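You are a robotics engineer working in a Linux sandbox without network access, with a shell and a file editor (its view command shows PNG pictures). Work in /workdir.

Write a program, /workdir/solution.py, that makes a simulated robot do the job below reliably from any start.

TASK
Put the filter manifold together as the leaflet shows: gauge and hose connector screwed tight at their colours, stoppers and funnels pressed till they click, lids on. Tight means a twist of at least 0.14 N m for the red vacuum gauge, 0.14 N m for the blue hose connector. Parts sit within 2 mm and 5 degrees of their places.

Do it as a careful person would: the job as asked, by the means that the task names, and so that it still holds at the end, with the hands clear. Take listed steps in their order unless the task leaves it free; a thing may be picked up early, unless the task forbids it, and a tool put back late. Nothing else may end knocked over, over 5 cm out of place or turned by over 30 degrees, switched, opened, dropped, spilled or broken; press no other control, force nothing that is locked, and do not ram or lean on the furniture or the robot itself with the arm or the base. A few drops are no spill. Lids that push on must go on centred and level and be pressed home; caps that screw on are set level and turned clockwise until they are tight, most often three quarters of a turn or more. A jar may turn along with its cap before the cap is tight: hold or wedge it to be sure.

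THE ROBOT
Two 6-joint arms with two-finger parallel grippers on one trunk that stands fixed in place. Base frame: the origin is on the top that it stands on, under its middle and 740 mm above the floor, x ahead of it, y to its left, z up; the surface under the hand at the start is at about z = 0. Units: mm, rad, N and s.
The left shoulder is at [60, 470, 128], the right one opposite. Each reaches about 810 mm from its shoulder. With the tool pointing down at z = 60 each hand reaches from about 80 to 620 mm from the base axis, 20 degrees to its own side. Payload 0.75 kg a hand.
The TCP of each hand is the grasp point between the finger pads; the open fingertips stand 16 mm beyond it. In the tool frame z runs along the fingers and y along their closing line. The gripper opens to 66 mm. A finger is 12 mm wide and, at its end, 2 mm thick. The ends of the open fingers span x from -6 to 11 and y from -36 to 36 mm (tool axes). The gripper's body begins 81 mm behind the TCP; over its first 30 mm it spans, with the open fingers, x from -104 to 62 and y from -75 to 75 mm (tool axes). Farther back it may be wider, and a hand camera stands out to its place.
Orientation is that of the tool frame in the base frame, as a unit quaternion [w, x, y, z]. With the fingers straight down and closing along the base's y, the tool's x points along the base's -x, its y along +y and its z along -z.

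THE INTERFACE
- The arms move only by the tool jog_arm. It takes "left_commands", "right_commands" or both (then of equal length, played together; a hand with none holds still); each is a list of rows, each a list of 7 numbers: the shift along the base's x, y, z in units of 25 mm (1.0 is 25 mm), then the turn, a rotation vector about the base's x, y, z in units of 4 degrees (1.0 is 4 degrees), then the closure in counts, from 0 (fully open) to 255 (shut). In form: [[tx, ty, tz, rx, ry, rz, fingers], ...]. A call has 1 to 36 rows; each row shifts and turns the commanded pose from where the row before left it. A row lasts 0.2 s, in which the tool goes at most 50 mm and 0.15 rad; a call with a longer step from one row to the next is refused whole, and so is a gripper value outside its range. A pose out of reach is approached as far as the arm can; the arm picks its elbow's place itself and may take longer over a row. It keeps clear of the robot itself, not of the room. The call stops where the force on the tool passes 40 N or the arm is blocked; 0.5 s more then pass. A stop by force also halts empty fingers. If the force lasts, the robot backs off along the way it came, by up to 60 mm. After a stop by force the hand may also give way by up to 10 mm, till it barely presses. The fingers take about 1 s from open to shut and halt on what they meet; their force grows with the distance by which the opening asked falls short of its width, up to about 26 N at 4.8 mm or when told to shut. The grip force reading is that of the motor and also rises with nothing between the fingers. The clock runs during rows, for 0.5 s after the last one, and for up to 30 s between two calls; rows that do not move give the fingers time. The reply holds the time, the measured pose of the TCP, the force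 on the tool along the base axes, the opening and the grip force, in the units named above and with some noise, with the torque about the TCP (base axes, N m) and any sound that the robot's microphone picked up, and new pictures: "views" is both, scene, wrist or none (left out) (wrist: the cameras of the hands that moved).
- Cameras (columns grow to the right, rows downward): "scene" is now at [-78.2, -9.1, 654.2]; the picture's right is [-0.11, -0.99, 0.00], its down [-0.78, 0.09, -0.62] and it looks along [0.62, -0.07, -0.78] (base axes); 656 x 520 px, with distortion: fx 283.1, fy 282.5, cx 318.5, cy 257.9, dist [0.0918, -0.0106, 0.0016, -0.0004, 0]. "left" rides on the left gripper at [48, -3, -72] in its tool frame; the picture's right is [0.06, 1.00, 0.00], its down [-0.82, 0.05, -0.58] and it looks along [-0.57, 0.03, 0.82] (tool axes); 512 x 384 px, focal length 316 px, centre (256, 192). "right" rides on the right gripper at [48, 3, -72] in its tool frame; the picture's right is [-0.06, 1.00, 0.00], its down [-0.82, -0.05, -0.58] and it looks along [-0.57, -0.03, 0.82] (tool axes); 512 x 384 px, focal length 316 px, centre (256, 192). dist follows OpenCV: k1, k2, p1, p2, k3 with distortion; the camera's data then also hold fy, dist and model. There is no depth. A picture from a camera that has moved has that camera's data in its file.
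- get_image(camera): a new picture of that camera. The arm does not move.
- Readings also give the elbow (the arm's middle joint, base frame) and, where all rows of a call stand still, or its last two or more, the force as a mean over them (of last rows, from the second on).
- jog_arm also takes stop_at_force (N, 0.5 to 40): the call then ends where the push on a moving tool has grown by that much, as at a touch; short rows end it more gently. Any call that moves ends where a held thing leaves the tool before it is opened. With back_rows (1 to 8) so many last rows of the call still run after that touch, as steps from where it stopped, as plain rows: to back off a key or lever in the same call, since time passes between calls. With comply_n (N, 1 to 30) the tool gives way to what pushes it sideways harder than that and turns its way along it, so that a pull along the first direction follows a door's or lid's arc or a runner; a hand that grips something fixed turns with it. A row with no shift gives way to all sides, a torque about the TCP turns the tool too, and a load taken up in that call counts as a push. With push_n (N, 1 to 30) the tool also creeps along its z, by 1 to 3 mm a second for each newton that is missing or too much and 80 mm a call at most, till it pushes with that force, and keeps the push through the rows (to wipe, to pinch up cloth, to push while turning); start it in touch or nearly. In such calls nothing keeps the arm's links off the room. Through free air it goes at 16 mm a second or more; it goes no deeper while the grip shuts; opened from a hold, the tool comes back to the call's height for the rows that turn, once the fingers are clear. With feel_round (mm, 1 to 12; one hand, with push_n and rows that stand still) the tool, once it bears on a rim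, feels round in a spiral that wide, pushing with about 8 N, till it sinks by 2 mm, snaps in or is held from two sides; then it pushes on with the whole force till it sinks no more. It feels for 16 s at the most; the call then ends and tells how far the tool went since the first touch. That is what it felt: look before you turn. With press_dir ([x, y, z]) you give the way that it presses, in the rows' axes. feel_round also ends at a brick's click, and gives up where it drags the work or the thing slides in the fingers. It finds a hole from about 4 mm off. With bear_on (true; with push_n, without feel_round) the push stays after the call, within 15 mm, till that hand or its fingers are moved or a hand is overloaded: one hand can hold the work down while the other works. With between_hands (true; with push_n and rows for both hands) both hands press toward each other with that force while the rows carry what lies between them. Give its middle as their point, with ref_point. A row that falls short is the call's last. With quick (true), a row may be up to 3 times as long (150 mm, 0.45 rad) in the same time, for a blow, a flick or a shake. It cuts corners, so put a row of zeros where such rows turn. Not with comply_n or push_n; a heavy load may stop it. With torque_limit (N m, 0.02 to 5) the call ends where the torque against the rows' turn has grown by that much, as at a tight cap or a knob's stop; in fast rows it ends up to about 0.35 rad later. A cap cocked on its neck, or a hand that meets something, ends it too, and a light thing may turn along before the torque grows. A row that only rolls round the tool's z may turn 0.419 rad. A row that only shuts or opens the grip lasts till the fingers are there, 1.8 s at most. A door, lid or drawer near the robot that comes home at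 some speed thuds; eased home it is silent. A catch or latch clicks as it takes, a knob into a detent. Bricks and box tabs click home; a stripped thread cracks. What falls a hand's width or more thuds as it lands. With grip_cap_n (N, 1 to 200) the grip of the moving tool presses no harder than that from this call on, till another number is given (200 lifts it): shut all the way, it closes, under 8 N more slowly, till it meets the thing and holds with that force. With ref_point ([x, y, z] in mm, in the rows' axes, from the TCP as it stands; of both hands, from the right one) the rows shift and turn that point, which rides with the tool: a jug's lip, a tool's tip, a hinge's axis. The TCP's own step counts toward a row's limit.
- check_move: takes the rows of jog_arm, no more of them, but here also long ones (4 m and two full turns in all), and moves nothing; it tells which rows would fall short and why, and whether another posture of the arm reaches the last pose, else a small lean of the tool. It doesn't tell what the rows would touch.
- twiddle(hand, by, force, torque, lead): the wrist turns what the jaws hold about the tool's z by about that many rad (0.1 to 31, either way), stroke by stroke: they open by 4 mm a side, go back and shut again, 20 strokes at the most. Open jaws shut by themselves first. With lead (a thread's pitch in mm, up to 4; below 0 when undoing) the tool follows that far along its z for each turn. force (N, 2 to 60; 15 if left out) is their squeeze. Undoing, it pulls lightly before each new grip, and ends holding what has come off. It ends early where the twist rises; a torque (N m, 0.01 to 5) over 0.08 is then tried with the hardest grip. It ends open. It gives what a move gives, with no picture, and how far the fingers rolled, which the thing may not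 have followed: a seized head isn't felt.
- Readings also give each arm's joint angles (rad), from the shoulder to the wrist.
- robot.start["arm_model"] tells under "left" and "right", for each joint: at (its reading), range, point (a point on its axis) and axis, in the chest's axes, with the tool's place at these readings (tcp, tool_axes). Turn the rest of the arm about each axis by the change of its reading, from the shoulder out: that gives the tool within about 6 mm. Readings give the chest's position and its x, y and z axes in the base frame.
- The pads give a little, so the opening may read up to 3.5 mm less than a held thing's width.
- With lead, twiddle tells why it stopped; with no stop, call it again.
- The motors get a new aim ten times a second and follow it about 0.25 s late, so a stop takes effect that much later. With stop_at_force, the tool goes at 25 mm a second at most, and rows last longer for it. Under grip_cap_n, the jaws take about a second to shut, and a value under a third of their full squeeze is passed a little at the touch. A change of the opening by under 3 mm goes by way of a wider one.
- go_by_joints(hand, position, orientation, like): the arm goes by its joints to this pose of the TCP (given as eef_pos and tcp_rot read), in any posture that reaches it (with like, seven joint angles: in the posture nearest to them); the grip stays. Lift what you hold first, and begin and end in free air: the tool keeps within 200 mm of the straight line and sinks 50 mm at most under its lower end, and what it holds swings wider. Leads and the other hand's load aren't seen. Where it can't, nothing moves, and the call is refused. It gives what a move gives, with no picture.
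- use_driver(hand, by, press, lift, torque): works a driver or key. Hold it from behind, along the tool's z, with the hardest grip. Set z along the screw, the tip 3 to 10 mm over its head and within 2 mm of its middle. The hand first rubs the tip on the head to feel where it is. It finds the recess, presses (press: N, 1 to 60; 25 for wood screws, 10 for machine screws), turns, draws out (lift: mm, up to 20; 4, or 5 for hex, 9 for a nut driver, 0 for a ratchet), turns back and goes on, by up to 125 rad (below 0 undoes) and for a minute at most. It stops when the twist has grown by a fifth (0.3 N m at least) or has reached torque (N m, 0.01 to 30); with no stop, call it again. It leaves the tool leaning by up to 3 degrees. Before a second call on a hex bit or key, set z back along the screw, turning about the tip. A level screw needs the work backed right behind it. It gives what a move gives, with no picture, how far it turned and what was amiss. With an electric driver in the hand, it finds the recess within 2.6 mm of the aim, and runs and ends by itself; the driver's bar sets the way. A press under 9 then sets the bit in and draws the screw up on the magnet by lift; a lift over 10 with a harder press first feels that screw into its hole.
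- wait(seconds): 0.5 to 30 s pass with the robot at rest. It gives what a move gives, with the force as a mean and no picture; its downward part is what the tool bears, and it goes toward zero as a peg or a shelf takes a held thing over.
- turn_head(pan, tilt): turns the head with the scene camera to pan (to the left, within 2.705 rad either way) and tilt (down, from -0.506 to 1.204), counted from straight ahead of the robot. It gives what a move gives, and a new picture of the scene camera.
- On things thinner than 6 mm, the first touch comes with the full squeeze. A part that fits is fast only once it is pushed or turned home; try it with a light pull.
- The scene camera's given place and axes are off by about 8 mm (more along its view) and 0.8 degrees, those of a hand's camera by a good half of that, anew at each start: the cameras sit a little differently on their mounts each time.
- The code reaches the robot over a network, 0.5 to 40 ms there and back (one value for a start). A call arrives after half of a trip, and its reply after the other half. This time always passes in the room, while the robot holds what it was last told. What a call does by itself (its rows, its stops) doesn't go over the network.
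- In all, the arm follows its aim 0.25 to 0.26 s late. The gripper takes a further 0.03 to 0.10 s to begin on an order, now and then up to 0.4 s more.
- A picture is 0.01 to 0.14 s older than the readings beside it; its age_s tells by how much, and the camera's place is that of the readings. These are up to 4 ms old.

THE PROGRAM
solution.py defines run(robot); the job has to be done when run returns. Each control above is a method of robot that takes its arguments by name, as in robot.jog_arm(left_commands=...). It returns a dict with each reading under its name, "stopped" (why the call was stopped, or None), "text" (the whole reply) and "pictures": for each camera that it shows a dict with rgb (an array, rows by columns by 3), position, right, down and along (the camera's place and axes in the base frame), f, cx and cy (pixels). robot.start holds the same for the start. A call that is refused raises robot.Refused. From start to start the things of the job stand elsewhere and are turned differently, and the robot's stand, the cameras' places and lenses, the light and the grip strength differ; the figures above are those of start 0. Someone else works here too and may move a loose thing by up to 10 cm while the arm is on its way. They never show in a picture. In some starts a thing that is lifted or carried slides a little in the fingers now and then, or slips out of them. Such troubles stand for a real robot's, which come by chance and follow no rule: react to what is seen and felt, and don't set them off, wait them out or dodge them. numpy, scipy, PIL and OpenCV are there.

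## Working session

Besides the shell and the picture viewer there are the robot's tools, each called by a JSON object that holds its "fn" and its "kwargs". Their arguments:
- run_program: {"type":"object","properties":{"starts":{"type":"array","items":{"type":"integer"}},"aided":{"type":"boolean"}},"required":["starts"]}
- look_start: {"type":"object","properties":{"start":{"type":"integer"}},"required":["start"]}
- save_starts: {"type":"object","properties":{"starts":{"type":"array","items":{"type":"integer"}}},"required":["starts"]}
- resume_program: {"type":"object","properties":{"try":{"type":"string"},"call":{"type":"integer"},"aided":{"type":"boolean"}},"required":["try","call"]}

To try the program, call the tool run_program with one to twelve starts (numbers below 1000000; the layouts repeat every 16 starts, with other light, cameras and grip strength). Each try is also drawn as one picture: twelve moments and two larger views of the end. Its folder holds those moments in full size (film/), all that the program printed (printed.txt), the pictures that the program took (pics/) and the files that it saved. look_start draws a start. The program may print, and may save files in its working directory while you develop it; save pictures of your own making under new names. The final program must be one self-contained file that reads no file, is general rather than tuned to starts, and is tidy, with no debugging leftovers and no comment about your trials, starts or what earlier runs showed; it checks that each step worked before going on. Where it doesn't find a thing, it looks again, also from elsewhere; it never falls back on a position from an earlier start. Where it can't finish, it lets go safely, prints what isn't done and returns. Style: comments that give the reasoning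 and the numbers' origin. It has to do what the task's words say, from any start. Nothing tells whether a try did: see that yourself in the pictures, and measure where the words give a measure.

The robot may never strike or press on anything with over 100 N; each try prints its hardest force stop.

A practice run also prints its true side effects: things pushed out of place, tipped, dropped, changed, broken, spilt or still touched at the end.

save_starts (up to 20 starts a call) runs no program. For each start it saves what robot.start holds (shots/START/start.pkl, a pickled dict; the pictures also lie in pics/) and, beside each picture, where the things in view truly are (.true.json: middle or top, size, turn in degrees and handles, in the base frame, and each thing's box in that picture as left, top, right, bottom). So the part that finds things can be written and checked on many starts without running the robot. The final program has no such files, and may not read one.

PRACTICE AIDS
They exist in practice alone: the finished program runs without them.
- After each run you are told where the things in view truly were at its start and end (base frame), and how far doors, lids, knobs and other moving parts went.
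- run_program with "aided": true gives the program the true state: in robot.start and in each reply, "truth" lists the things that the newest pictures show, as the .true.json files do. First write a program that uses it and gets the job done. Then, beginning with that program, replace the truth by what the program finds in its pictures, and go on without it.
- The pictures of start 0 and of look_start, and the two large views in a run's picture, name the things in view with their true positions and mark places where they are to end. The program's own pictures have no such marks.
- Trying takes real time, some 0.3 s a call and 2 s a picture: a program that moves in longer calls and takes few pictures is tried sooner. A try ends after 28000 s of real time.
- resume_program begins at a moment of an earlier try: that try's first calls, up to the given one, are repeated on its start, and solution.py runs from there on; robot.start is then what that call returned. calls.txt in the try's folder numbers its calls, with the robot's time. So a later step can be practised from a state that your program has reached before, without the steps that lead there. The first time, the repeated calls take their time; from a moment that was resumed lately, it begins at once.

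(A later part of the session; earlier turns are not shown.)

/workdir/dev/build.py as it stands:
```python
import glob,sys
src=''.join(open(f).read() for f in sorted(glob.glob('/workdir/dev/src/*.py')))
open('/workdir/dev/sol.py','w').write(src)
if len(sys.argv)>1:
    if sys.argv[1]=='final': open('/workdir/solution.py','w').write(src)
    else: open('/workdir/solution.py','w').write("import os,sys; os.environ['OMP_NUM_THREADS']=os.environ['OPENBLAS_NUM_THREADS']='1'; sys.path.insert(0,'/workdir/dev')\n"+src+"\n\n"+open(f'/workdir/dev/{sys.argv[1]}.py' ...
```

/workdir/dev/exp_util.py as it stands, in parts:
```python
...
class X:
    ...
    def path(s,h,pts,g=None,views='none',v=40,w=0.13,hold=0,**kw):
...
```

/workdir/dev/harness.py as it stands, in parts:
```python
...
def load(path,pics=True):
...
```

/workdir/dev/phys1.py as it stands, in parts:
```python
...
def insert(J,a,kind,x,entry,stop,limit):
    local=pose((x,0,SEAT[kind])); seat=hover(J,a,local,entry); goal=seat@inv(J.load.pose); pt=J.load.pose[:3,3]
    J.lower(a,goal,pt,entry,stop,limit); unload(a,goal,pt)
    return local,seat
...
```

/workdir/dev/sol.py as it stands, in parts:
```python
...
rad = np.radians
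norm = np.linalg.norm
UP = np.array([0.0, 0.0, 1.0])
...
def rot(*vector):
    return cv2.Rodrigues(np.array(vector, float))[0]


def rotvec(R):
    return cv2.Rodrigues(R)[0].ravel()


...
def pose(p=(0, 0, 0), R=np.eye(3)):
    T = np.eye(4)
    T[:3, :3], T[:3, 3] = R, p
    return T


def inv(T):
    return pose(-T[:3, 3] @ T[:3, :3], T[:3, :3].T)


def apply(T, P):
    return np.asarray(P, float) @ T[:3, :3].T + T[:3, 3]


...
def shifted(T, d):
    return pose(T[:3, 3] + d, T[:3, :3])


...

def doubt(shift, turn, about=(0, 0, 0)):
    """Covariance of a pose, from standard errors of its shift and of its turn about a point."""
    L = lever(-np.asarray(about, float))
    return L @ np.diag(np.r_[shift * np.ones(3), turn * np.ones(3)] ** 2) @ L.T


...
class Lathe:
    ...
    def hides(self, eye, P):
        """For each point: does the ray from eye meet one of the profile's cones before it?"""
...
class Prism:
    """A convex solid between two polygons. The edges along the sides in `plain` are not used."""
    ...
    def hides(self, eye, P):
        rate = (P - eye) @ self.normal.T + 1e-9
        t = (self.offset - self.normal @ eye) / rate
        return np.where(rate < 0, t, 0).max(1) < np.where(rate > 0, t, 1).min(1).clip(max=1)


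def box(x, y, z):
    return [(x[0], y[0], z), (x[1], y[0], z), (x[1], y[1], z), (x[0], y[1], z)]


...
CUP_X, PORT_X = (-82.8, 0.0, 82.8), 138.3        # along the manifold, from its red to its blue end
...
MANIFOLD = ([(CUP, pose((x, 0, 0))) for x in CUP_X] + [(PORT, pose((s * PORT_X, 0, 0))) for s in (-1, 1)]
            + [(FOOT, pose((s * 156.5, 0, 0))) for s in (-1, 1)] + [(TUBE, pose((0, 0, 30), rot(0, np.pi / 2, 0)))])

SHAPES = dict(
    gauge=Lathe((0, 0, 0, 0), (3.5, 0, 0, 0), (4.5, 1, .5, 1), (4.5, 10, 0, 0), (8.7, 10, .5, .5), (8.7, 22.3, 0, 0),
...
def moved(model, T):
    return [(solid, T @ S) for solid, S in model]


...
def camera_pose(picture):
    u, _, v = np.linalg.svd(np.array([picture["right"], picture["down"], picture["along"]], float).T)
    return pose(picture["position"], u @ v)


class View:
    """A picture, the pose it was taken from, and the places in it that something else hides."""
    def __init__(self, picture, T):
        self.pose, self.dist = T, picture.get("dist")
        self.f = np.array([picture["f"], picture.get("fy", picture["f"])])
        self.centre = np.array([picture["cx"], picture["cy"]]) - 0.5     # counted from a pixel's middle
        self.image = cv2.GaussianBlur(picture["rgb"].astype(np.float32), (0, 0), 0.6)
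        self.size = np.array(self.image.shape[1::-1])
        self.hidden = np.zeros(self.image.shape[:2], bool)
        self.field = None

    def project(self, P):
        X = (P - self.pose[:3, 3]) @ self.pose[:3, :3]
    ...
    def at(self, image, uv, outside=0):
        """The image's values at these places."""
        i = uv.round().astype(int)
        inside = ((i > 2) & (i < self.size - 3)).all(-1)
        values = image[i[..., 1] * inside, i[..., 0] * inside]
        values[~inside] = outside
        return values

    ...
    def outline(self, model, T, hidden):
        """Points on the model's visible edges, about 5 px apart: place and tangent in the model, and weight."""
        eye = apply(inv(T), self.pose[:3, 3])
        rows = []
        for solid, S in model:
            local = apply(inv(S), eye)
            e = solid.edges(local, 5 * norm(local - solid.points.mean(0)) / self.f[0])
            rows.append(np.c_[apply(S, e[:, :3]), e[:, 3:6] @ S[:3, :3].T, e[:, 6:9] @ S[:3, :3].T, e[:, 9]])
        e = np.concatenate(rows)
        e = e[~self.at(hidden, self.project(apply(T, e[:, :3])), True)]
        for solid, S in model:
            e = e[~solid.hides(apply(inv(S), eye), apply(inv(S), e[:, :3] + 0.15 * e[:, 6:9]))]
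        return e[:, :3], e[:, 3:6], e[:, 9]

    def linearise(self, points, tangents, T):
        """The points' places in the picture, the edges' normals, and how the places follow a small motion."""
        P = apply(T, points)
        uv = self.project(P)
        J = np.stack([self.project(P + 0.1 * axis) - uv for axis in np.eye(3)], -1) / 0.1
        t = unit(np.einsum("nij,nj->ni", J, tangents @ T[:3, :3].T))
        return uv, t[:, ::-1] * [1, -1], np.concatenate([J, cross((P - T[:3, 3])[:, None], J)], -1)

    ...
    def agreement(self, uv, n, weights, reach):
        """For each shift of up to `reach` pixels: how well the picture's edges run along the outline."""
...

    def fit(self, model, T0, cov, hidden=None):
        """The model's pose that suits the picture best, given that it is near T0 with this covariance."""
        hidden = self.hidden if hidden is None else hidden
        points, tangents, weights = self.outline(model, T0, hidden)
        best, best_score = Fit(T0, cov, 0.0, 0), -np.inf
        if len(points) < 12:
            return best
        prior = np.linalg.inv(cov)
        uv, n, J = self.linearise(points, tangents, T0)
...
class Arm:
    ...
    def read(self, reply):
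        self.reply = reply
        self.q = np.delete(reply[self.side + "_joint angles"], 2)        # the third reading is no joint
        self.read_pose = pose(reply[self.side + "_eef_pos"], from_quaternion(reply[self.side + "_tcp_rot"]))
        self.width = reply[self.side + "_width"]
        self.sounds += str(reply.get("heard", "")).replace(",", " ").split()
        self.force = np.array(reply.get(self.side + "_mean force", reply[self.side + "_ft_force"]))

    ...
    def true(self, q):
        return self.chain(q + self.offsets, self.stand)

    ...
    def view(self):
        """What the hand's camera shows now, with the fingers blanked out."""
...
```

View /workdir/tmp/a.png

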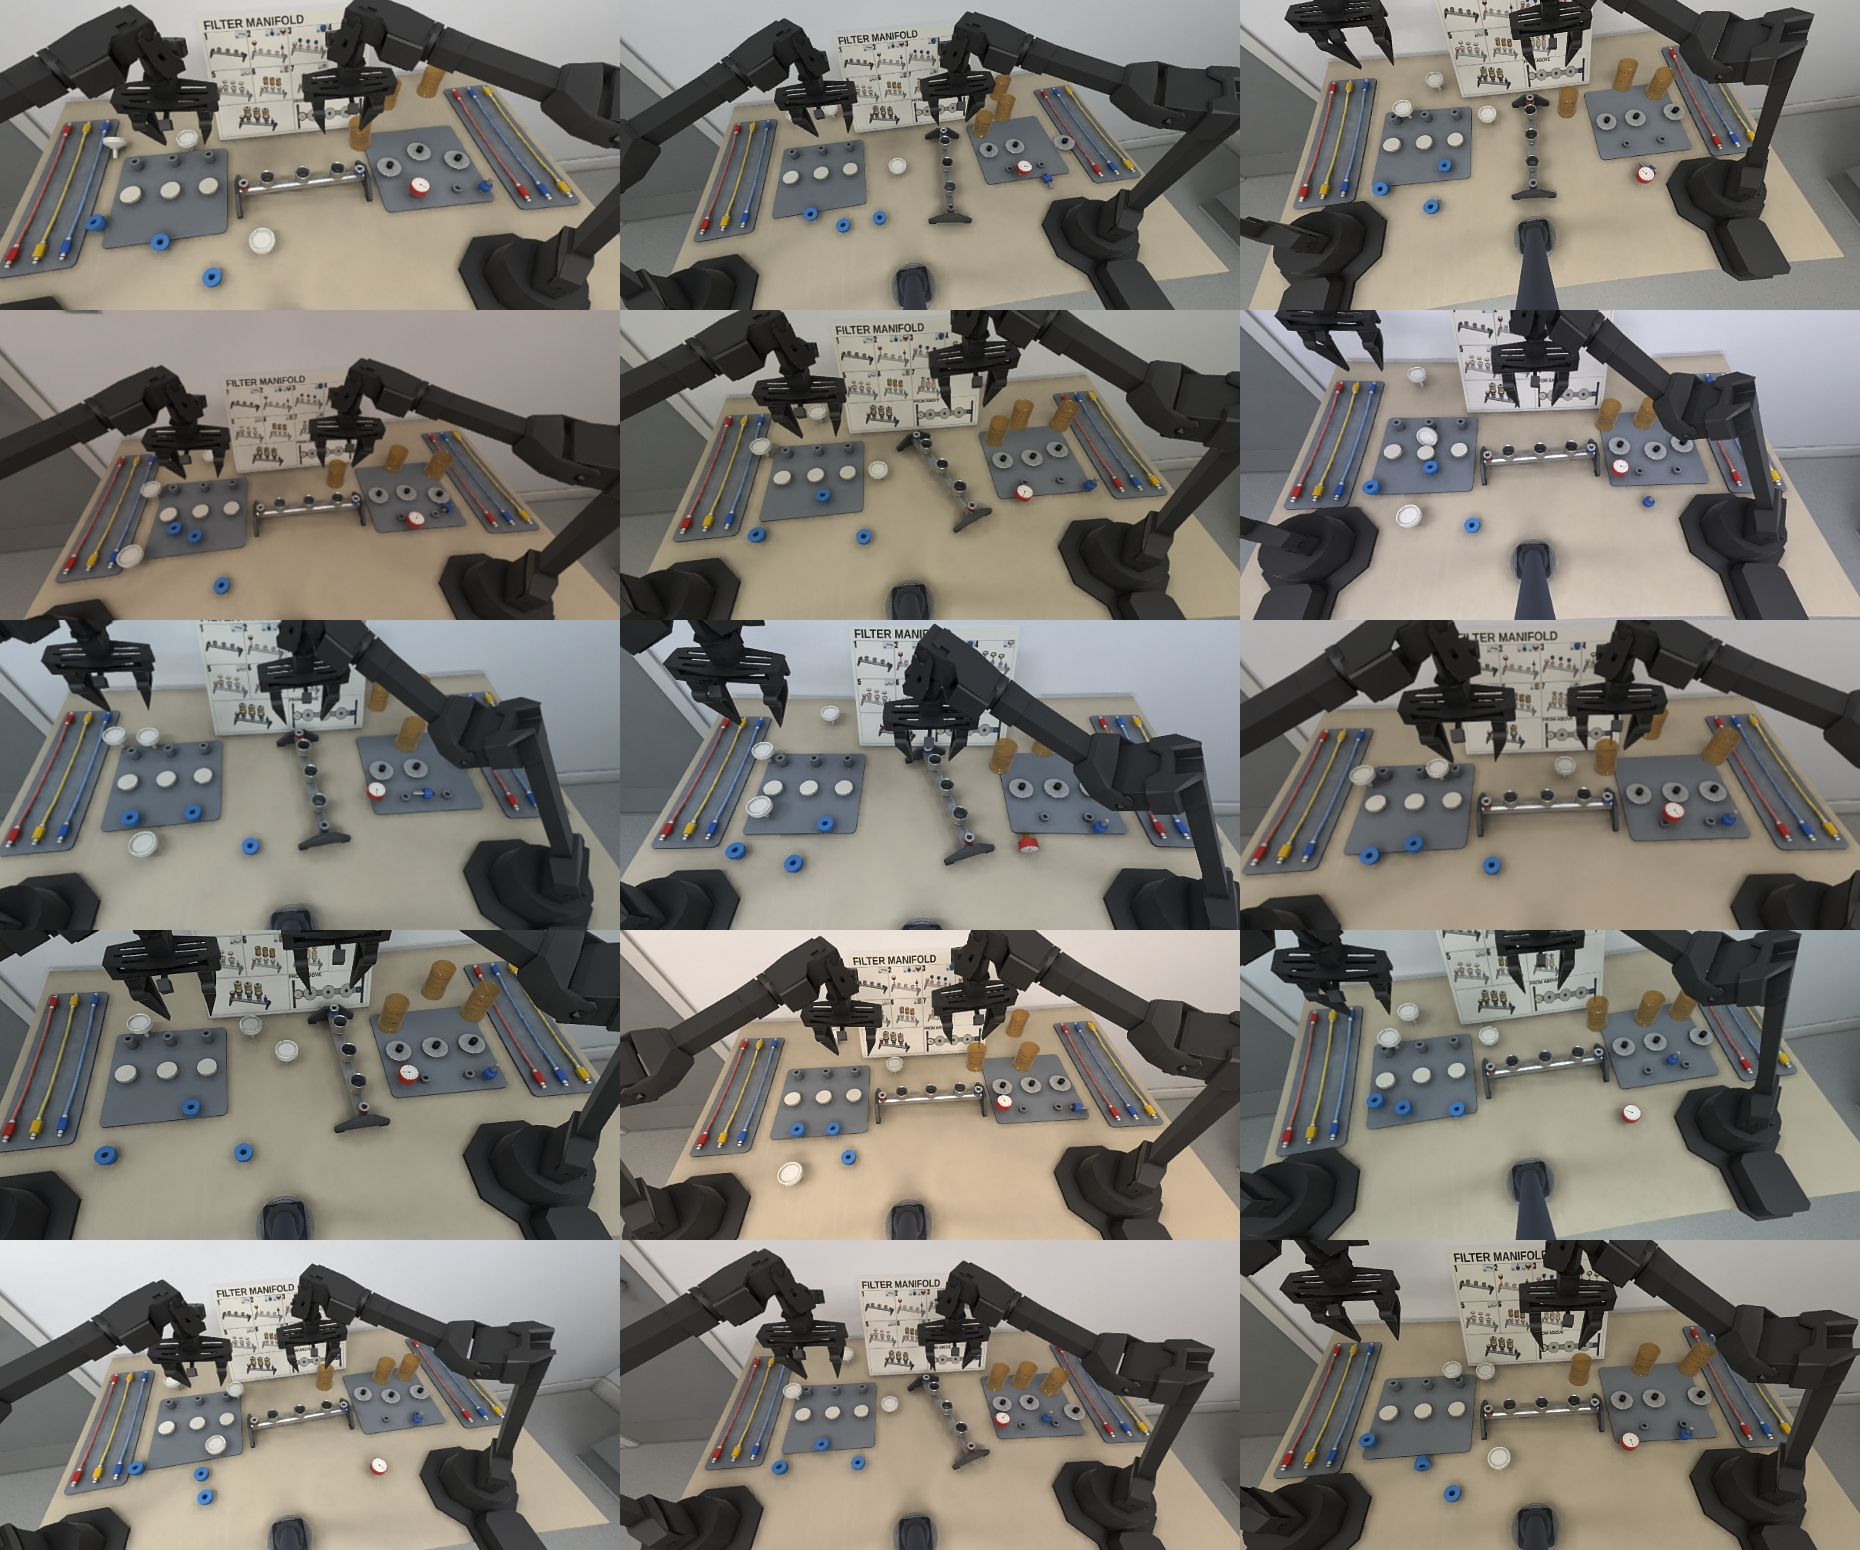

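```bash
cd /workdir; python - <<'E'
p='dev/src/30_vision.py'; s=open(p).read()
s=s.replace('''        self.field = None

''','''        self.screens = []                          # solids in the base frame that may stand in the way
        self.field = None

''',1)
s=s.replace('''        for solid, S in model:
            e = e[~solid.hides(''','''        for solid, S in model + moved(self.screens, inv(T)):
            e = e[~solid.hides(''')
s=s.replace('''    def fit(self, model, T0, cov, hidden=None):''','''    def likeliest(self, model, poses, reach, count):
        """The few of these poses whose outlines suit the picture best when shifted by up to `reach` mm."""
        scored = []
        for T in poses:
            points, tangents, weights = self.outline(model, T, self.hidden)
            if len(points) >= 12:
                uv, n, J = self.linearise(points, tangents, T)
                drift = J.mean(0)[:, :2]           # the thing slides on the table
                pixels = int(min(reach * norm(drift, 2), 60))
                score = self.agreement(uv, n, weights, pixels)
                shift = np.array(np.unravel_index(score.argmax(), score.shape))[::-1] - pixels
                scored.append((score.max(), shifted(T, np.r_[np.linalg.lstsq(drift, shift, rcond=None)[0], 0])))
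        return [T for _, T in sorted(scored, key=lambda s: -s[0])[:count]]

    def fit(self, model, T0, cov, hidden=None):''')
open(p,'w').write(s)
open('dev/src/35_finding.py','w').write('''# ---------------------------------------------------------------- finding things by colour

CELL = 3.0                                        # the table's top within the arms' reach, as a grid
TABLE = np.stack(np.meshgrid(np.arange(-30, 750, CELL), np.arange(-690, 690, CELL), 0.0, indexing="ij"), -1)[:, :, 0]


def ramp(x, low, high):
    return np.clip((x - low) / (high - low), 0, 1)


def tints(view):
    """For each colour that things are told by: how well each pixel suits it, from 0 to 1.

    Light and cameras differ, so colours are taken as ratios to the wooden table, which is the warmer
    half of the light pixels on its top. Against it stoppers are 1.1 bluer in ln(red / blue), funnels
    0.5 warmer, and white parts 0.28 brighter in ln(blue).
    """
    logs = np.log(view.image + 5)
    top = view.at(logs, view.project(TABLE[35:190:3, 80:-80:3].reshape(-1, 3)))
    warm = top[:, 0] - top[:, 2]
    light = (top[:, 1] > 4.2) & (abs(warm) < 0.4)
    wood = np.median(top[light & (warm >= np.median(warm[light]))], 0) if light.sum() > 20 else np.log([169, 160, 143])
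    r, g, b = (logs - wood).transpose(2, 0, 1)
    lit = ramp(g, -2.2, -1.8)                      # black has no colour
    return dict(blue=ramp(b - r, 0.6, 0.85) * lit, red=ramp(r - g, 0.3, 0.5) * lit,
                amber=ramp(r - b, 0.15, 0.3) * ramp(g - b, 0.08, 0.2) * lit,
                white=ramp(b, 0.05, 0.18) * ramp(b - r, 0.45, 0.3), dark=ramp(g, -0.6, -1.1),
                wood=ramp(abs(r - b), 0.14, 0.08) * ramp(g, -0.45, -0.3))


def from_above(view, image, height):
    """An image as seen from straight above, for things at this height."""
    return view.at(image, view.project(TABLE + height * UP)).astype(np.float32)


def disc_mean(image, radius):
    size = 2 * int(round(radius / CELL)) + 1
    disc = cv2.getStructuringElement(cv2.MORPH_ELLIPSE, (size, size)).astype(np.float32)
    return cv2.filter2D(image, -1, disc / disc.sum())


def peaks(score, radius, least):
    """Scores and grid places of the local maxima, best first."""
    size = 2 * int(radius / CELL) + 1
    score = cv2.GaussianBlur(score, (0, 0), 1.0)
    found = np.argwhere((score == cv2.dilate(score, np.ones((size, size), np.uint8))) & (score > least))
    return sorted(((float(score[i, j]), (i, j)) for i, j in found), reverse=True)


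def spots(view, tint, height, radius):
    """Round patches of a tint with little of it around them: their scores and places."""
    image = from_above(view, tint, height)
    score = (disc_mean(image, radius) - disc_mean(image, 2 * radius)) * 4 / 3       # the disc less the ring
    return [(s, TABLE[cell] + height * UP) for s, cell in peaks(score, 20, 0.12)]


def find_manifold(view):
    """Five dark things in a row, the feet and the cups' holes, give guesses; the outline decides."""
    dark = tints(view)["dark"]
    low, high = from_above(view, dark, 15), from_above(view, dark, 70)
    foot, beside, hole = disc_mean(low, 3), disc_mean(low, 9), disc_mean(high, 9) - disc_mean(high, 27)
    turns, scores = rad(np.arange(0, 180, 4)), []
    for turn in turns:
        def there(image, x, y):
            return np.roll(image, -(rot(0, 0, turn)[:2, :2] @ (x, y) / CELL).round().astype(int), (0, 1))
        feet = [np.mean([there(foot, s * 156, y) - there(beside, s * 190, y) for y in (-45, -25, 25, 45)], 0)
                for s in (-1, 1)]
        holes = [there(hole, x, 0) for x in CUP_X]
        scores.append(sum(feet) + np.minimum(*feet) + sum(holes) + np.min(holes, 0))
    guesses = [pose(TABLE[cell], rot(0, 0, turns[np.argmax([s[cell] for s in scores])]))
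               for _, cell in peaks(np.max(scores, 0), 20, 0.3)[:5]]
    fits = [view.fit(MANIFOLD, T, doubt((8, 8, 8), (0.015, 0.015, 0.05))) for T in guesses]
    return max(fits, key=lambda fit: fit.quality, default=None)


def find_board(view):
    """The board with the leaflet, which leans on the wall behind the table and faces the robot."""
    poses = [pose((x, y, 0), rot(0, 0, turn)) for x in range(400, 701, 50) for y in range(-300, 301, 50)
             for turn in (-0.08, 0, 0.08)]
    fits = [view.fit(BOARD, T, doubt((12, 12, 6), (0.015, 0.03, 0.04))) for T in view.likeliest(BOARD, poses, 28, 4)]
    return max(fits, key=lambda fit: fit.quality, default=None)


''')
p='dev/src/20_shapes.py'; s=open(p).read()
s=s.replace('''SHAPES = dict(''','''# The leaflet's board is an A3 sheet that leans back by 40 degrees. Its origin is the middle of its foot.
BOARD = [(Prism(box((0, 3), (-210, 210), 0), box((0, 3), (-210, 210), 297)), pose(R=rot(0, rad(40), 0)))]

SHAPES = dict(''')
s=s.replace("def doubt(shift, turn, about=(0, 0, 0)):","def doubt(shift, turn, about=(0, 0, 0)):")
open(p,'w').write(s)
p='dev/src/10_geometry.py'; s=open(p).read()
s=s.replace("np.r_[shift * np.ones(3), turn * np.ones(3)]","np.r_[np.ones(3) * shift, np.ones(3) * turn]")
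open(p,'w').write(s)
E
python dev/build.py; cat > dev/t_find.py <<'E'
import pickle,json,sys,time
sys.path.insert(0,'/workdir/dev')
from sol import *
np.set_printoptions(precision=1,suppress=True,linewidth=200)
def draw(im,v,model,T,col):
    P,_,_=v.outline(model,T,v.hidden)
    for x,y in v.project(apply(T,P)): cv2.circle(im,(int(round(x*2+.5)),int(round(y*2+.5))),1,col,-1)
ims=[]
for s in range(32):
    S=pickle.load(open(f'shots/{s}/start.pkl','rb')); p=S['pictures']['scene']; v=View(p,camera_pose(p))
    m=[t for t in json.load(open(f'shots/{s}/pics/000_scene.true.json'))['things'] if 'manif' in t['name']][0]
    t=time.time(); f=find_manifold(v); t1=time.time(); b=find_board(v); t2=time.time()
    yaw=np.degrees(rotvec(f.pose[:3,:3])[2]); yaw=np.degrees(np.arctan2(f.pose[1,0],f.pose[0,0]))
    print(s,'q %.2f'%f.quality,f.pose[:3,3]-(*m['centre'][:2],0),'%.1f'%((yaw-m['yaw']+90)%180-90),'| board q %.2f'%b.quality,b.pose[:3,3],np.degrees(rotvec(b.pose[:3,:3])),'%.1f %.1f s'%(t1-t,t2-t1))
    if s<6:
        im=cv2.resize(p['rgb'][...,::-1],None,fx=2,fy=2); draw(im,v,MANIFOLD,f.pose,(0,255,0)); draw(im,v,BOARD,b.pose,(0,0,255)); ims.append(im[120:760,340:980])
cv2.imwrite('tmp/a.png',np.vstack([np.hstack(ims[i:i+3]) for i in range(0,6,3)]))
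E
OMP_NUM_THREADS=1 python dev/t_find.py
```

```text
0 q 0.69 [ 2.2  2.  -7. ] 0.5 | board q 0.66 [522.4 -80.4   6. ] [-1.1 -3.1  0.5] 0.7 0.4 s
1 q 0.66 [-4.6 -3.7 -9.6] -0.3 | board q 0.63 [520.8 -88.4   0.1] [ 1.6 -2.2  1.6] 0.4 0.4 s
2 q 0.64 [  4.8 -11.   -0.5] -0.5 | board q 0.48 [491.6 -40.3  -8.5] [ 0.4 -0.7  3.7] 0.5 0.4 s
3 q 0.69 [ 7.6  4.5 -3.3] -0.5 | board q 0.48 [515.  135.5   1.4] [0.4 1.6 0.6] 0.5 0.4 s
4 q 0.72 [-0.5 -4.2  3.8] 1.0 | board q 0.56 [541.6 -45.2  -3.6] [-1.3  3.8 -0.1] 0.4 0.4 s
5 q 0.71 [12.4 23.3 -4.9] 0.8 | board q 0.60 [467.1   4.1  13.2] [0.3 0.4 1.2] 0.4 0.6 s
6 q 0.63 [19.6 -9.9 -8.7] -0.6 | board q 0.63 [539.5 -40.8   9.8] [ 0.4 -1.3  0.3] 0.6 0.4 s
7 q 0.61 [  3.1   3.1 -18.5] -0.6 | board q 0.64 [523.5 -29.5  -7.5] [-0.3 -3.3 -1.2] 0.4 0.3 s
8 q 0.72 [ 4.8  0.8 10.1] 0.0 | board q 0.60 [551.6 -20.6   0.9] [0.8 3.7 0.2] 0.4 0.4 s
9 q 0.67 [ 5.  -3.5 -8.1] -0.5 | board q 0.56 [539.7 -72.3   4.5] [ 0.   2.  -1.1] 0.4 0.4 s
10 q 0.72 [ 9.  13.  -1.1] 0.7 | board q 0.62 [562.2 -61.7 -17.1] [1.1 2.6 1.1] 0.5 0.6 s
11 q 0.68 [-3.2 11.  -4.6] 0.5 | board q 0.68 [479.6 -74.2  -2.8] [ 2.2 -7.1  1.5] 0.6 0.7 s
12 q 0.66 [ -1.   -0.  -12.2] -0.4 | board q 0.66 [522.9 -78.4   0.1] [-0.1 -2.7 -0.7] 0.6 0.6 s
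13 q 0.67 [  1.1 -12.3  -2. ] 0.2 | board q 0.62 [548.5 -81.7 -15.8] [-1.1  3.  -0.1] 0.7 0.6 s
14 q 0.73 [-3.   6.9 -1. ] 1.3 | board q 0.61 [475.1 -16.8   6.3] [-0.7 -5.   1. ] 0.6 0.6 s
15 q 0.72 [-3.6 -0.5 -0. ] 0.1 | board q 0.60 [464.  -29.3  16.7] [-0.3  0.6  0.8] 0.5 0.4 s
16 q 0.72 [ -1.    2.1 -10.4] -0.1 | board q 0.55 [523.1 -79.8  -1.2] [ 0.9 -2.9  1.4] 0.5 0.4 s
17 q 0.64 [  5.  -12.5 -20.5] 0.2 | board q 0.62 [513.  -95.9   5.8] [-0.   4.4  1.3] 0.5 0.3 s
18 q 0.72 [ 10.7 -11.2   2.4] 0.4 | board q 0.64 [479.7 -42.   23.6] [-0.3 -0.9  0.9] 0.4 0.6 s
19 q 0.65 [-3.7 -6.  -1.8] -0.2 | board q 0.59 [517.  -72.7   6.9] [ 0.6 -4.5  1.9] 0.7 0.6 s
20 q 0.69 [12.6 -3.4 -9.4] 0.0 | board q 0.63 [532.8 -62.2   7.2] [-0.6 -3.3 -1.3] 0.7 0.6 s
21 q 0.71 [24.8  1.8 -4.7] -0.3 | board q 0.59 [478.7 -22.6  16.5] [ 0.7 -0.3  0.2] 0.7 0.5 s
22 q 0.65 [-2.3 -3.1 -7.3] -0.6 | board q 0.59 [517.4 -34.4   8.9] [ 0.6 -0.6 -0.2] 0.4 0.4 s
23 q 0.65 [ 8.  -8.5 -7.7] -0.3 | board q 0.54 [556.1 -34.   -9.8] [-0.7 -4.8 -0.3] 0.5 0.5 s
24 q 0.68 [ -7.1 -13.4   0.1] -0.2 | board q 0.51 [514.6 -54.4  13.6] [-0.1 -1.6 -0. ] 0.5 0.4 s
25 q 0.74 [ 1.2 -0.3  3.4] -0.2 | board q 0.38 [515.5 144.8  -4. ] [-0.9 -2.5 -0.6] 0.5 0.4 s
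26 q 0.70 [ 10.9   5.1 -16.1] -0.1 | board q 0.66 [537.2 -74.6  -6.8] [ 0.8 -3.5  0.6] 0.4 0.3 s
27 q 0.71 [ 10.8 -11.1  -5.8] 0.5 | board q 0.60 [482.7 -88.2  10.6] [-1.6 -3.  -0.5] 0.4 0.3 s
28 q 0.73 [16.9 -6.7 -9.6] 0.5 | board q 0.58 [541.5 -88.7   3.8] [ 0.1 -3.1  1.1] 0.4 0.3 s
29 q 0.68 [ 16.4  -7.1 -16.2] -0.3 | board q 0.71 [537.7 -84.7   1.2] [-0.6 -3.8 -0.7] 0.5 0.3 s
30 q 0.71 [  7.1  -6.2 -20. ] 0.3 | board q 0.62 [475.9 -37.   -1.2] [-0.   1.9  0.2] 0.4 0.4 s
31 q 0.72 [  7.   11.8 -14.4] 0.6 | board q 0.61 [472.8 -17.    4.6] [0.7 1.7 1.6] 0.4 0.3 s
```

```bash
cd /workdir; ls; ls dev dev/src; wc -l dev/src/*; cat dev/build.py; cat dev/src/00* 2>/dev/null; cat dev/src/10_geometry.py dev/src/20_shapes.py
```

```text
dev
mont.py
notes.txt
pics
runs
shots
solution.py
start0
tile.py
tmp
dev:
__pycache__
ba.py
build.py
colstat.py
exp_util.py
fit3.py
fit_finger.py
fit_man.py
fit_parts.py
fit_parts2.py
fric.py
fric2.py
fric3.py
hand_meas.py
harness.py
kcal.py
kerr.py
kfit.py
kin.py
lagfit.py
lagv.py
phys1.py
rect.py
show.py
sol.py
src
stiff.py
t_cal.py
t_find.py
t_touch.py
vis0.py

dev/src:
10_geometry.py
20_shapes.py
30_vision.py
35_finding.py
40_arm.py
50_plan.py
60_job.py
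   93 dev/src/10_geometry.py
  141 dev/src/20_shapes.py
  172 dev/src/30_vision.py
   83 dev/src/35_finding.py
  263 dev/src/40_arm.py
  111 dev/src/50_plan.py
  232 dev/src/60_job.py
 1095 total
import glob,sys
src=''.join(open(f).read() for f in sorted(glob.glob('/workdir/dev/src/*.py')))
open('/workdir/dev/sol.py','w').write(src)
if len(sys.argv)>1:
    if sys.argv[1]=='final': open('/workdir/solution.py','w').write(src)
    else: open('/workdir/solution.py','w').write("import os,sys; os.environ['OMP_NUM_THREADS']=os.environ['OPENBLAS_NUM_THREADS']='1'; sys.path.insert(0,'/workdir/dev')\n"+src+"\n\n"+open(f'/workdir/dev/{sys.argv[1]}.py').read())
"""Puts the filter manifold together.

Units are mm, rad and N. Poses are 4 x 4 matrices in the base frame. A small motion is six
numbers: a shift, then a turn about the origin of the thing that moves, both along the base axes.
"""
import itertools
from collections import namedtuple

import cv2
import numpy as np

rad = np.radians
norm = np.linalg.norm
UP = np.array([0.0, 0.0, 1.0])


# ---------------------------------------------------------------- poses

def unit(v):
    return v / (norm(v, axis=-1, keepdims=True) + 1e-12)


def cross(a, b):
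    return a[..., [1, 2, 0]] * b[..., [2, 0, 1]] - a[..., [2, 0, 1]] * b[..., [1, 2, 0]]


def rot(*vector):
    return cv2.Rodrigues(np.array(vector, float))[0]


def rotvec(R):
    return cv2.Rodrigues(R)[0].ravel()


def angle(a, b):
    return float(np.arccos(np.clip(unit(a) @ unit(b), -1, 1)))


def pose(p=(0, 0, 0), R=np.eye(3)):
    T = np.eye(4)
    T[:3, :3], T[:3, 3] = R, p
    return T


def inv(T):
    return pose(-T[:3, 3] @ T[:3, :3], T[:3, :3].T)


def apply(T, P):
    return np.asarray(P, float) @ T[:3, :3].T + T[:3, 3]


def nudge(T, d):
    return pose(T[:3, 3] + d[:3], rot(*d[3:]) @ T[:3, :3])


def gap(A, B):
    """The small motion that takes B to A."""
    return np.r_[A[:3, 3] - B[:3, 3], rotvec(A[:3, :3] @ B[:3, :3].T)]


def shifted(T, d):
    return pose(T[:3, 3] + d, T[:3, :3])


def swing(a, b):
    """The shortest turn that takes direction a to direction b."""
    return rot(*unit(cross(a, b) + 1e-9) * angle(a, b))


def lever(r):
    """Turns a small motion about one point into the same motion about the point r farther on."""
    L = np.eye(6)
    L[:3, 3:] = [[0, r[2], -r[1]], [-r[2], 0, r[0]], [r[1], -r[0], 0]]
    return L


def doubt(shift, turn, about=(0, 0, 0)):
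    """Covariance of a pose, from standard errors of its shift and of its turn about a point."""
    L = lever(-np.asarray(about, float))
    return L @ np.diag(np.r_[np.ones(3) * shift, np.ones(3) * turn] ** 2) @ L.T


def from_quaternion(q):
    q = unit(np.array(q, float))
    return rot(*unit(q[1:]) * 2 * np.arctan2(norm(q[1:]), q[0]))


def to_quaternion(R):
    v = rotvec(R)
    return [float(x) for x in (np.cos(norm(v) / 2), *unit(v) * np.sin(norm(v) / 2))]


# ---------------------------------------------------------------- shapes

class Lathe:
    """A solid of revolution about z.

    A row of the profile is (r, z, weight of the circle there, weight of the outline from there to
    the next row). It runs out along the bottom, up the outside and in along the top. The weights
    say how well these edges show in a picture.
    """

    def __init__(self, *profile):
        rows = np.array(profile, float)
        self.rz, self.circles, self.outlines = rows[:, :2], rows[:, 2], rows[:-1, 3]
        self.step = np.diff(self.rz, axis=0)
        self.normal = unit(self.step[:, ::-1] * [1, -1])
        self.corner = unit(np.r_[self.normal[:1], self.normal] + np.r_[self.normal, self.normal[-1:]])
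        turn = np.arange(24) * np.pi / 12
        ring = np.c_[np.cos(turn), np.sin(turn), 0 * turn]
        rings = [r * ring + z * UP for r, z in self.rz]
        self.hulls = [np.r_[a, b] for a, b, n in zip(rings, rings[1:], self.normal) if n[0] > 0.05]
        self.points = np.concatenate(self.hulls)

    def edges(self, eye, spacing):
        """Rows of (point, tangent, outward normal, weight) along the edges that eye may see."""
        def placed(turn, rz, normal, tangent, weight):
            out = np.c_[np.cos(turn), np.sin(turn), 0 * turn]
            along = cross(UP, out) if tangent is None else tangent[0] * out + tangent[1] * UP
            return np.c_[rz[:, :1] * out + rz[:, 1:] * UP, along, normal[0] * out + normal[1] * UP,
                         0 * turn + weight]
        rows = [np.zeros((0, 10))]
        for i in np.flatnonzero(self.circles):
            count = max(10, int(2 * np.pi * self.rz[i, 0] / spacing))
            turn = np.arange(count) * 2 * np.pi / count
            rows.append(placed(turn, self.rz[i:i + 1], self.corner[i], None, self.circles[i]))
        for i in np.flatnonzero(self.outlines):
            n, count = self.normal[i], max(1, int(norm(self.step[i]) / spacing))
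            grazing = (n @ self.rz[i] - n[1] * eye[2]) / (n[0] * norm(eye[:2]) + 1e-9)
            if abs(grazing) < 0.98:
                turn = np.arctan2(eye[1], eye[0]) + np.repeat([-1, 1], count) * np.arccos(grazing)
                rz = self.rz[i] + np.tile(np.arange(count) + 0.5, 2)[:, None] / count * self.step[i]
                rows.append(placed(turn, rz, n, unit(self.step[i]), self.outlines[i]))
        return np.concatenate(rows)

    def hides(self, eye, P):
        """For each point: does the ray from eye meet one of the profile's cones before it?"""
        d, z0 = P - eye, self.rz[:-1, 1]
        rise = np.where(abs(self.step[:, 1]) < 1e-3, 1e-3, self.step[:, 1])
        slope = self.step[:, 0] / rise
        r, dr = self.rz[:-1, 0] + slope * (eye[2] - z0), slope * d[:, 2:]
        a = (d[:, :2] ** 2).sum(1)[:, None] - dr ** 2 + 1e-9
        b, c = (d[:, :2] @ eye[:2])[:, None] - r * dr, eye[:2] @ eye[:2] - r * r
        square = b * b - a * c
        t = (-b + np.sqrt(abs(square)) * np.array([-1, 1])[:, None, None]) / a
        share = (eye[2] + t * d[:, 2:] - z0) / rise
        return ((square > 0) & (t > 0) & (t < 1) & (share >= 0) & (share <= 1)).any((0, 2))


class Prism:
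    """A convex solid between two polygons. The edges along the sides in `plain` are not used."""

    def __init__(self, A, B, plain=()):
        A, B, count = np.array(A, float), np.array(B, float), len(A)
        self.points = np.r_[A, B]
        self.hulls = [self.points]
        sides = [(i, (i + 1) % count) for i in range(count)]
        faces = [A, B] + [np.array([A[i], A[j], B[j], B[i]]) for i, j in sides]
        middles = np.array([f.mean(0) for f in faces])
        normals = unit(np.array([cross(f[2] - f[0], f[3] - f[1]) for f in faces]))
        self.normal = normals * np.sign(((middles - self.points.mean(0)) * normals).sum(1))[:, None]
        self.offset = (middles * self.normal).sum(1)
        self.lines = [(A[j], B[j], 2 + i, 2 + j) for i, j in sides]
        self.lines += [(P[i], P[j], k, 2 + i) for i, j in sides if i not in plain for k, P in enumerate((A, B))]

    def edges(self, eye, spacing):
        front, rows = self.normal @ eye > self.offset, [np.zeros((0, 10))]
        for a, b, i, j in self.lines:
            if front[i] != front[j]:
                count = max(1, int(norm(b - a) / spacing))
                rest = np.r_[unit(b - a), unit(self.normal[i] + self.normal[j]), 1]
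                rows.append(np.c_[a + (np.arange(count)[:, None] + 0.5) / count * (b - a), np.tile(rest, (count, 1))])
        return np.concatenate(rows)

    def hides(self, eye, P):
        rate = (P - eye) @ self.normal.T + 1e-9
        t = (self.offset - self.normal @ eye) / rate
        return np.where(rate < 0, t, 0).max(1) < np.where(rate > 0, t, 1).min(1).clip(max=1)


def box(x, y, z):
    return [(x[0], y[0], z), (x[1], y[0], z), (x[1], y[1], z), (x[0], y[1], z)]


# All sizes below were measured by fitting these outlines to close pictures from many sides.
# A model is a list of (solid, its pose in the model). A part's origin is the middle of its bottom.
CUP_X, PORT_X = (-82.8, 0.0, 82.8), 138.3        # along the manifold, from its red to its blue end
CUP = Lathe((0, 47.4, 0, 0), (14, 49.4, 0, 0), (18, 51.4, .5, 1), (18, 75, 1, 0), (16.6, 75, 0, 0),
            (15, 73.9, 1, 0), (15, 54, 0, 0), (0, 54, 0, 0))
PORT = Lathe((0, 36, 0, 0), (11.1, 36, 0, 0), (11.1, 49.4, 1, 1), (11.1, 59.2, 1, 0), (11.1, 62, 1, 0),
             (6.1, 62, 0, 0), (5.4, 61.3, 1, 0), (5.4, 50, 0, 0), (0, 50, 0, 0))
TUBE = Lathe((0, -150, 0, 0), (12.5, -150, 0, 0), (12.5, -125, 0, .5), (12.5, 125, 0, 0), (12.5, 150, 0, 0),
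             (0, 150, 0, 0))
FOOT = Prism(*([(x, *yz) for yz in ((-60, 3), (60, 3), (60, 13.5), (20, 47.5), (-20, 47.5), (-60, 13.5))]
               for x in (-4.5, 4.5)), plain=[0])
MANIFOLD = ([(CUP, pose((x, 0, 0))) for x in CUP_X] + [(PORT, pose((s * PORT_X, 0, 0))) for s in (-1, 1)]
            + [(FOOT, pose((s * 156.5, 0, 0))) for s in (-1, 1)] + [(TUBE, pose((0, 0, 30), rot(0, np.pi / 2, 0)))])

# The leaflet's board is an A3 sheet that leans back by 40 degrees. Its origin is the middle of its foot.
BOARD = [(Prism(box((0, 3), (-210, 210), 0), box((0, 3), (-210, 210), 297)), pose(R=rot(0, rad(40), 0)))]

SHAPES = dict(
    gauge=Lathe((0, 0, 0, 0), (3.5, 0, 0, 0), (4.5, 1, .5, 1), (4.5, 10, 0, 0), (8.7, 10, .5, .5), (8.7, 22.3, 0, 0),
                (19.9, 22.3, 0, 0), (21, 23.4, 1, 1), (21, 40.9, 1, 0), (19.9, 42, 0, 0), (18.9, 42, 1, 0),
                (0, 42, 0, 0)),
    connector=Lathe((0, 0, 0, 0), (3.5, 0, 0, 0), (4.5, 1, .5, 1), (4.5, 10, 0, 0), (12.8, 10, 1, 1),
                    (12.8, 24.5, 1, 0), (4, 24.5, 0, 0), (5.1, 28.5, 0, .7), (5.1, 44, 0, 1), (4.05, 50, 2, 0),
                    (0, 50, 0, 0)),
    stopper=Lathe((0, 0, 0, 0), (12, 0, .5, 1), (14.55, 3.4, .5, 1), (14.55, 14.6, 0, 0), (18, 14.6, 1, 1),
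                  (18, 25, 1, 0), (7.35, 25, 1, 0), (5.3, 23.2, 1, 0), (5.3, 1, 0, 0), (0, 1, 0, 0)),
    base=Lathe((0, 0, 0, 0), (3.9, 0, 0, 0), (4.9, 1, .5, 1), (4.9, 25, 0, 0), (10.8, 25, 1, 1), (10.8, 28.6, 0, 1),
               (26, 38, 1, 1), (26, 50.5, 1, 0), (23.7, 50.5, 1, 0), (23.4, 46, .5, 0), (0, 46, 0, 0)),
    frit=Lathe((0, 0, 0, 0), (21.5, 0, 0, 0), (22, 1.5, 1, 1), (22, 9, 1, 0), (0, 9, 0, 0)),
    funnel=Lathe((26.5, 0, 0, 0), (30, 0, 1, 1), (30, 14.7, .5, 0), (27.4, 14.8, 0, 1), (29.1, 78, 1, 0),
                 (26.6, 78, 1, 0), (25, 14, 0, 0), (26.5, 0, 0, 0)),
    lid=Lathe((0, 0, 0, 0), (24, 0, 0, 0), (24, 6, 0, 0), (30, 6, 0, 0), (30, 8.5, 1, 0), (7.9, 9.6, 1, 1),
              (7.9, 23.5, 1, 0), (6.5, 25, .5, 0), (0, 25, 0, 0)))

# A finger in the tool frame, with its tip's inner face at y = 0: a wedge, and the bow behind it.
TIP_X, TIP_Z = 4.6, 15.4                          # the middle of the tip's edge
FINGER = Prism(box((-0.4, 9.6), (-0.07, 1.67), TIP_Z), box((-20.25, 20.6), (5.4, 26), -40))
BOW = Prism(box((-20, 23), (5, 22), -37), box((-25, 31), (6, 27), -52))


def fingers(opening):
    mirrors = [np.diag([1.0, s, 1, 1]) @ pose((0, opening / 2, 0)) for s in (-1, 1)]
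    return [(solid, T) for T in mirrors for solid in (FINGER, BOW)]


def moved(model, T):
    return [(solid, T @ S) for solid, S in model]
```

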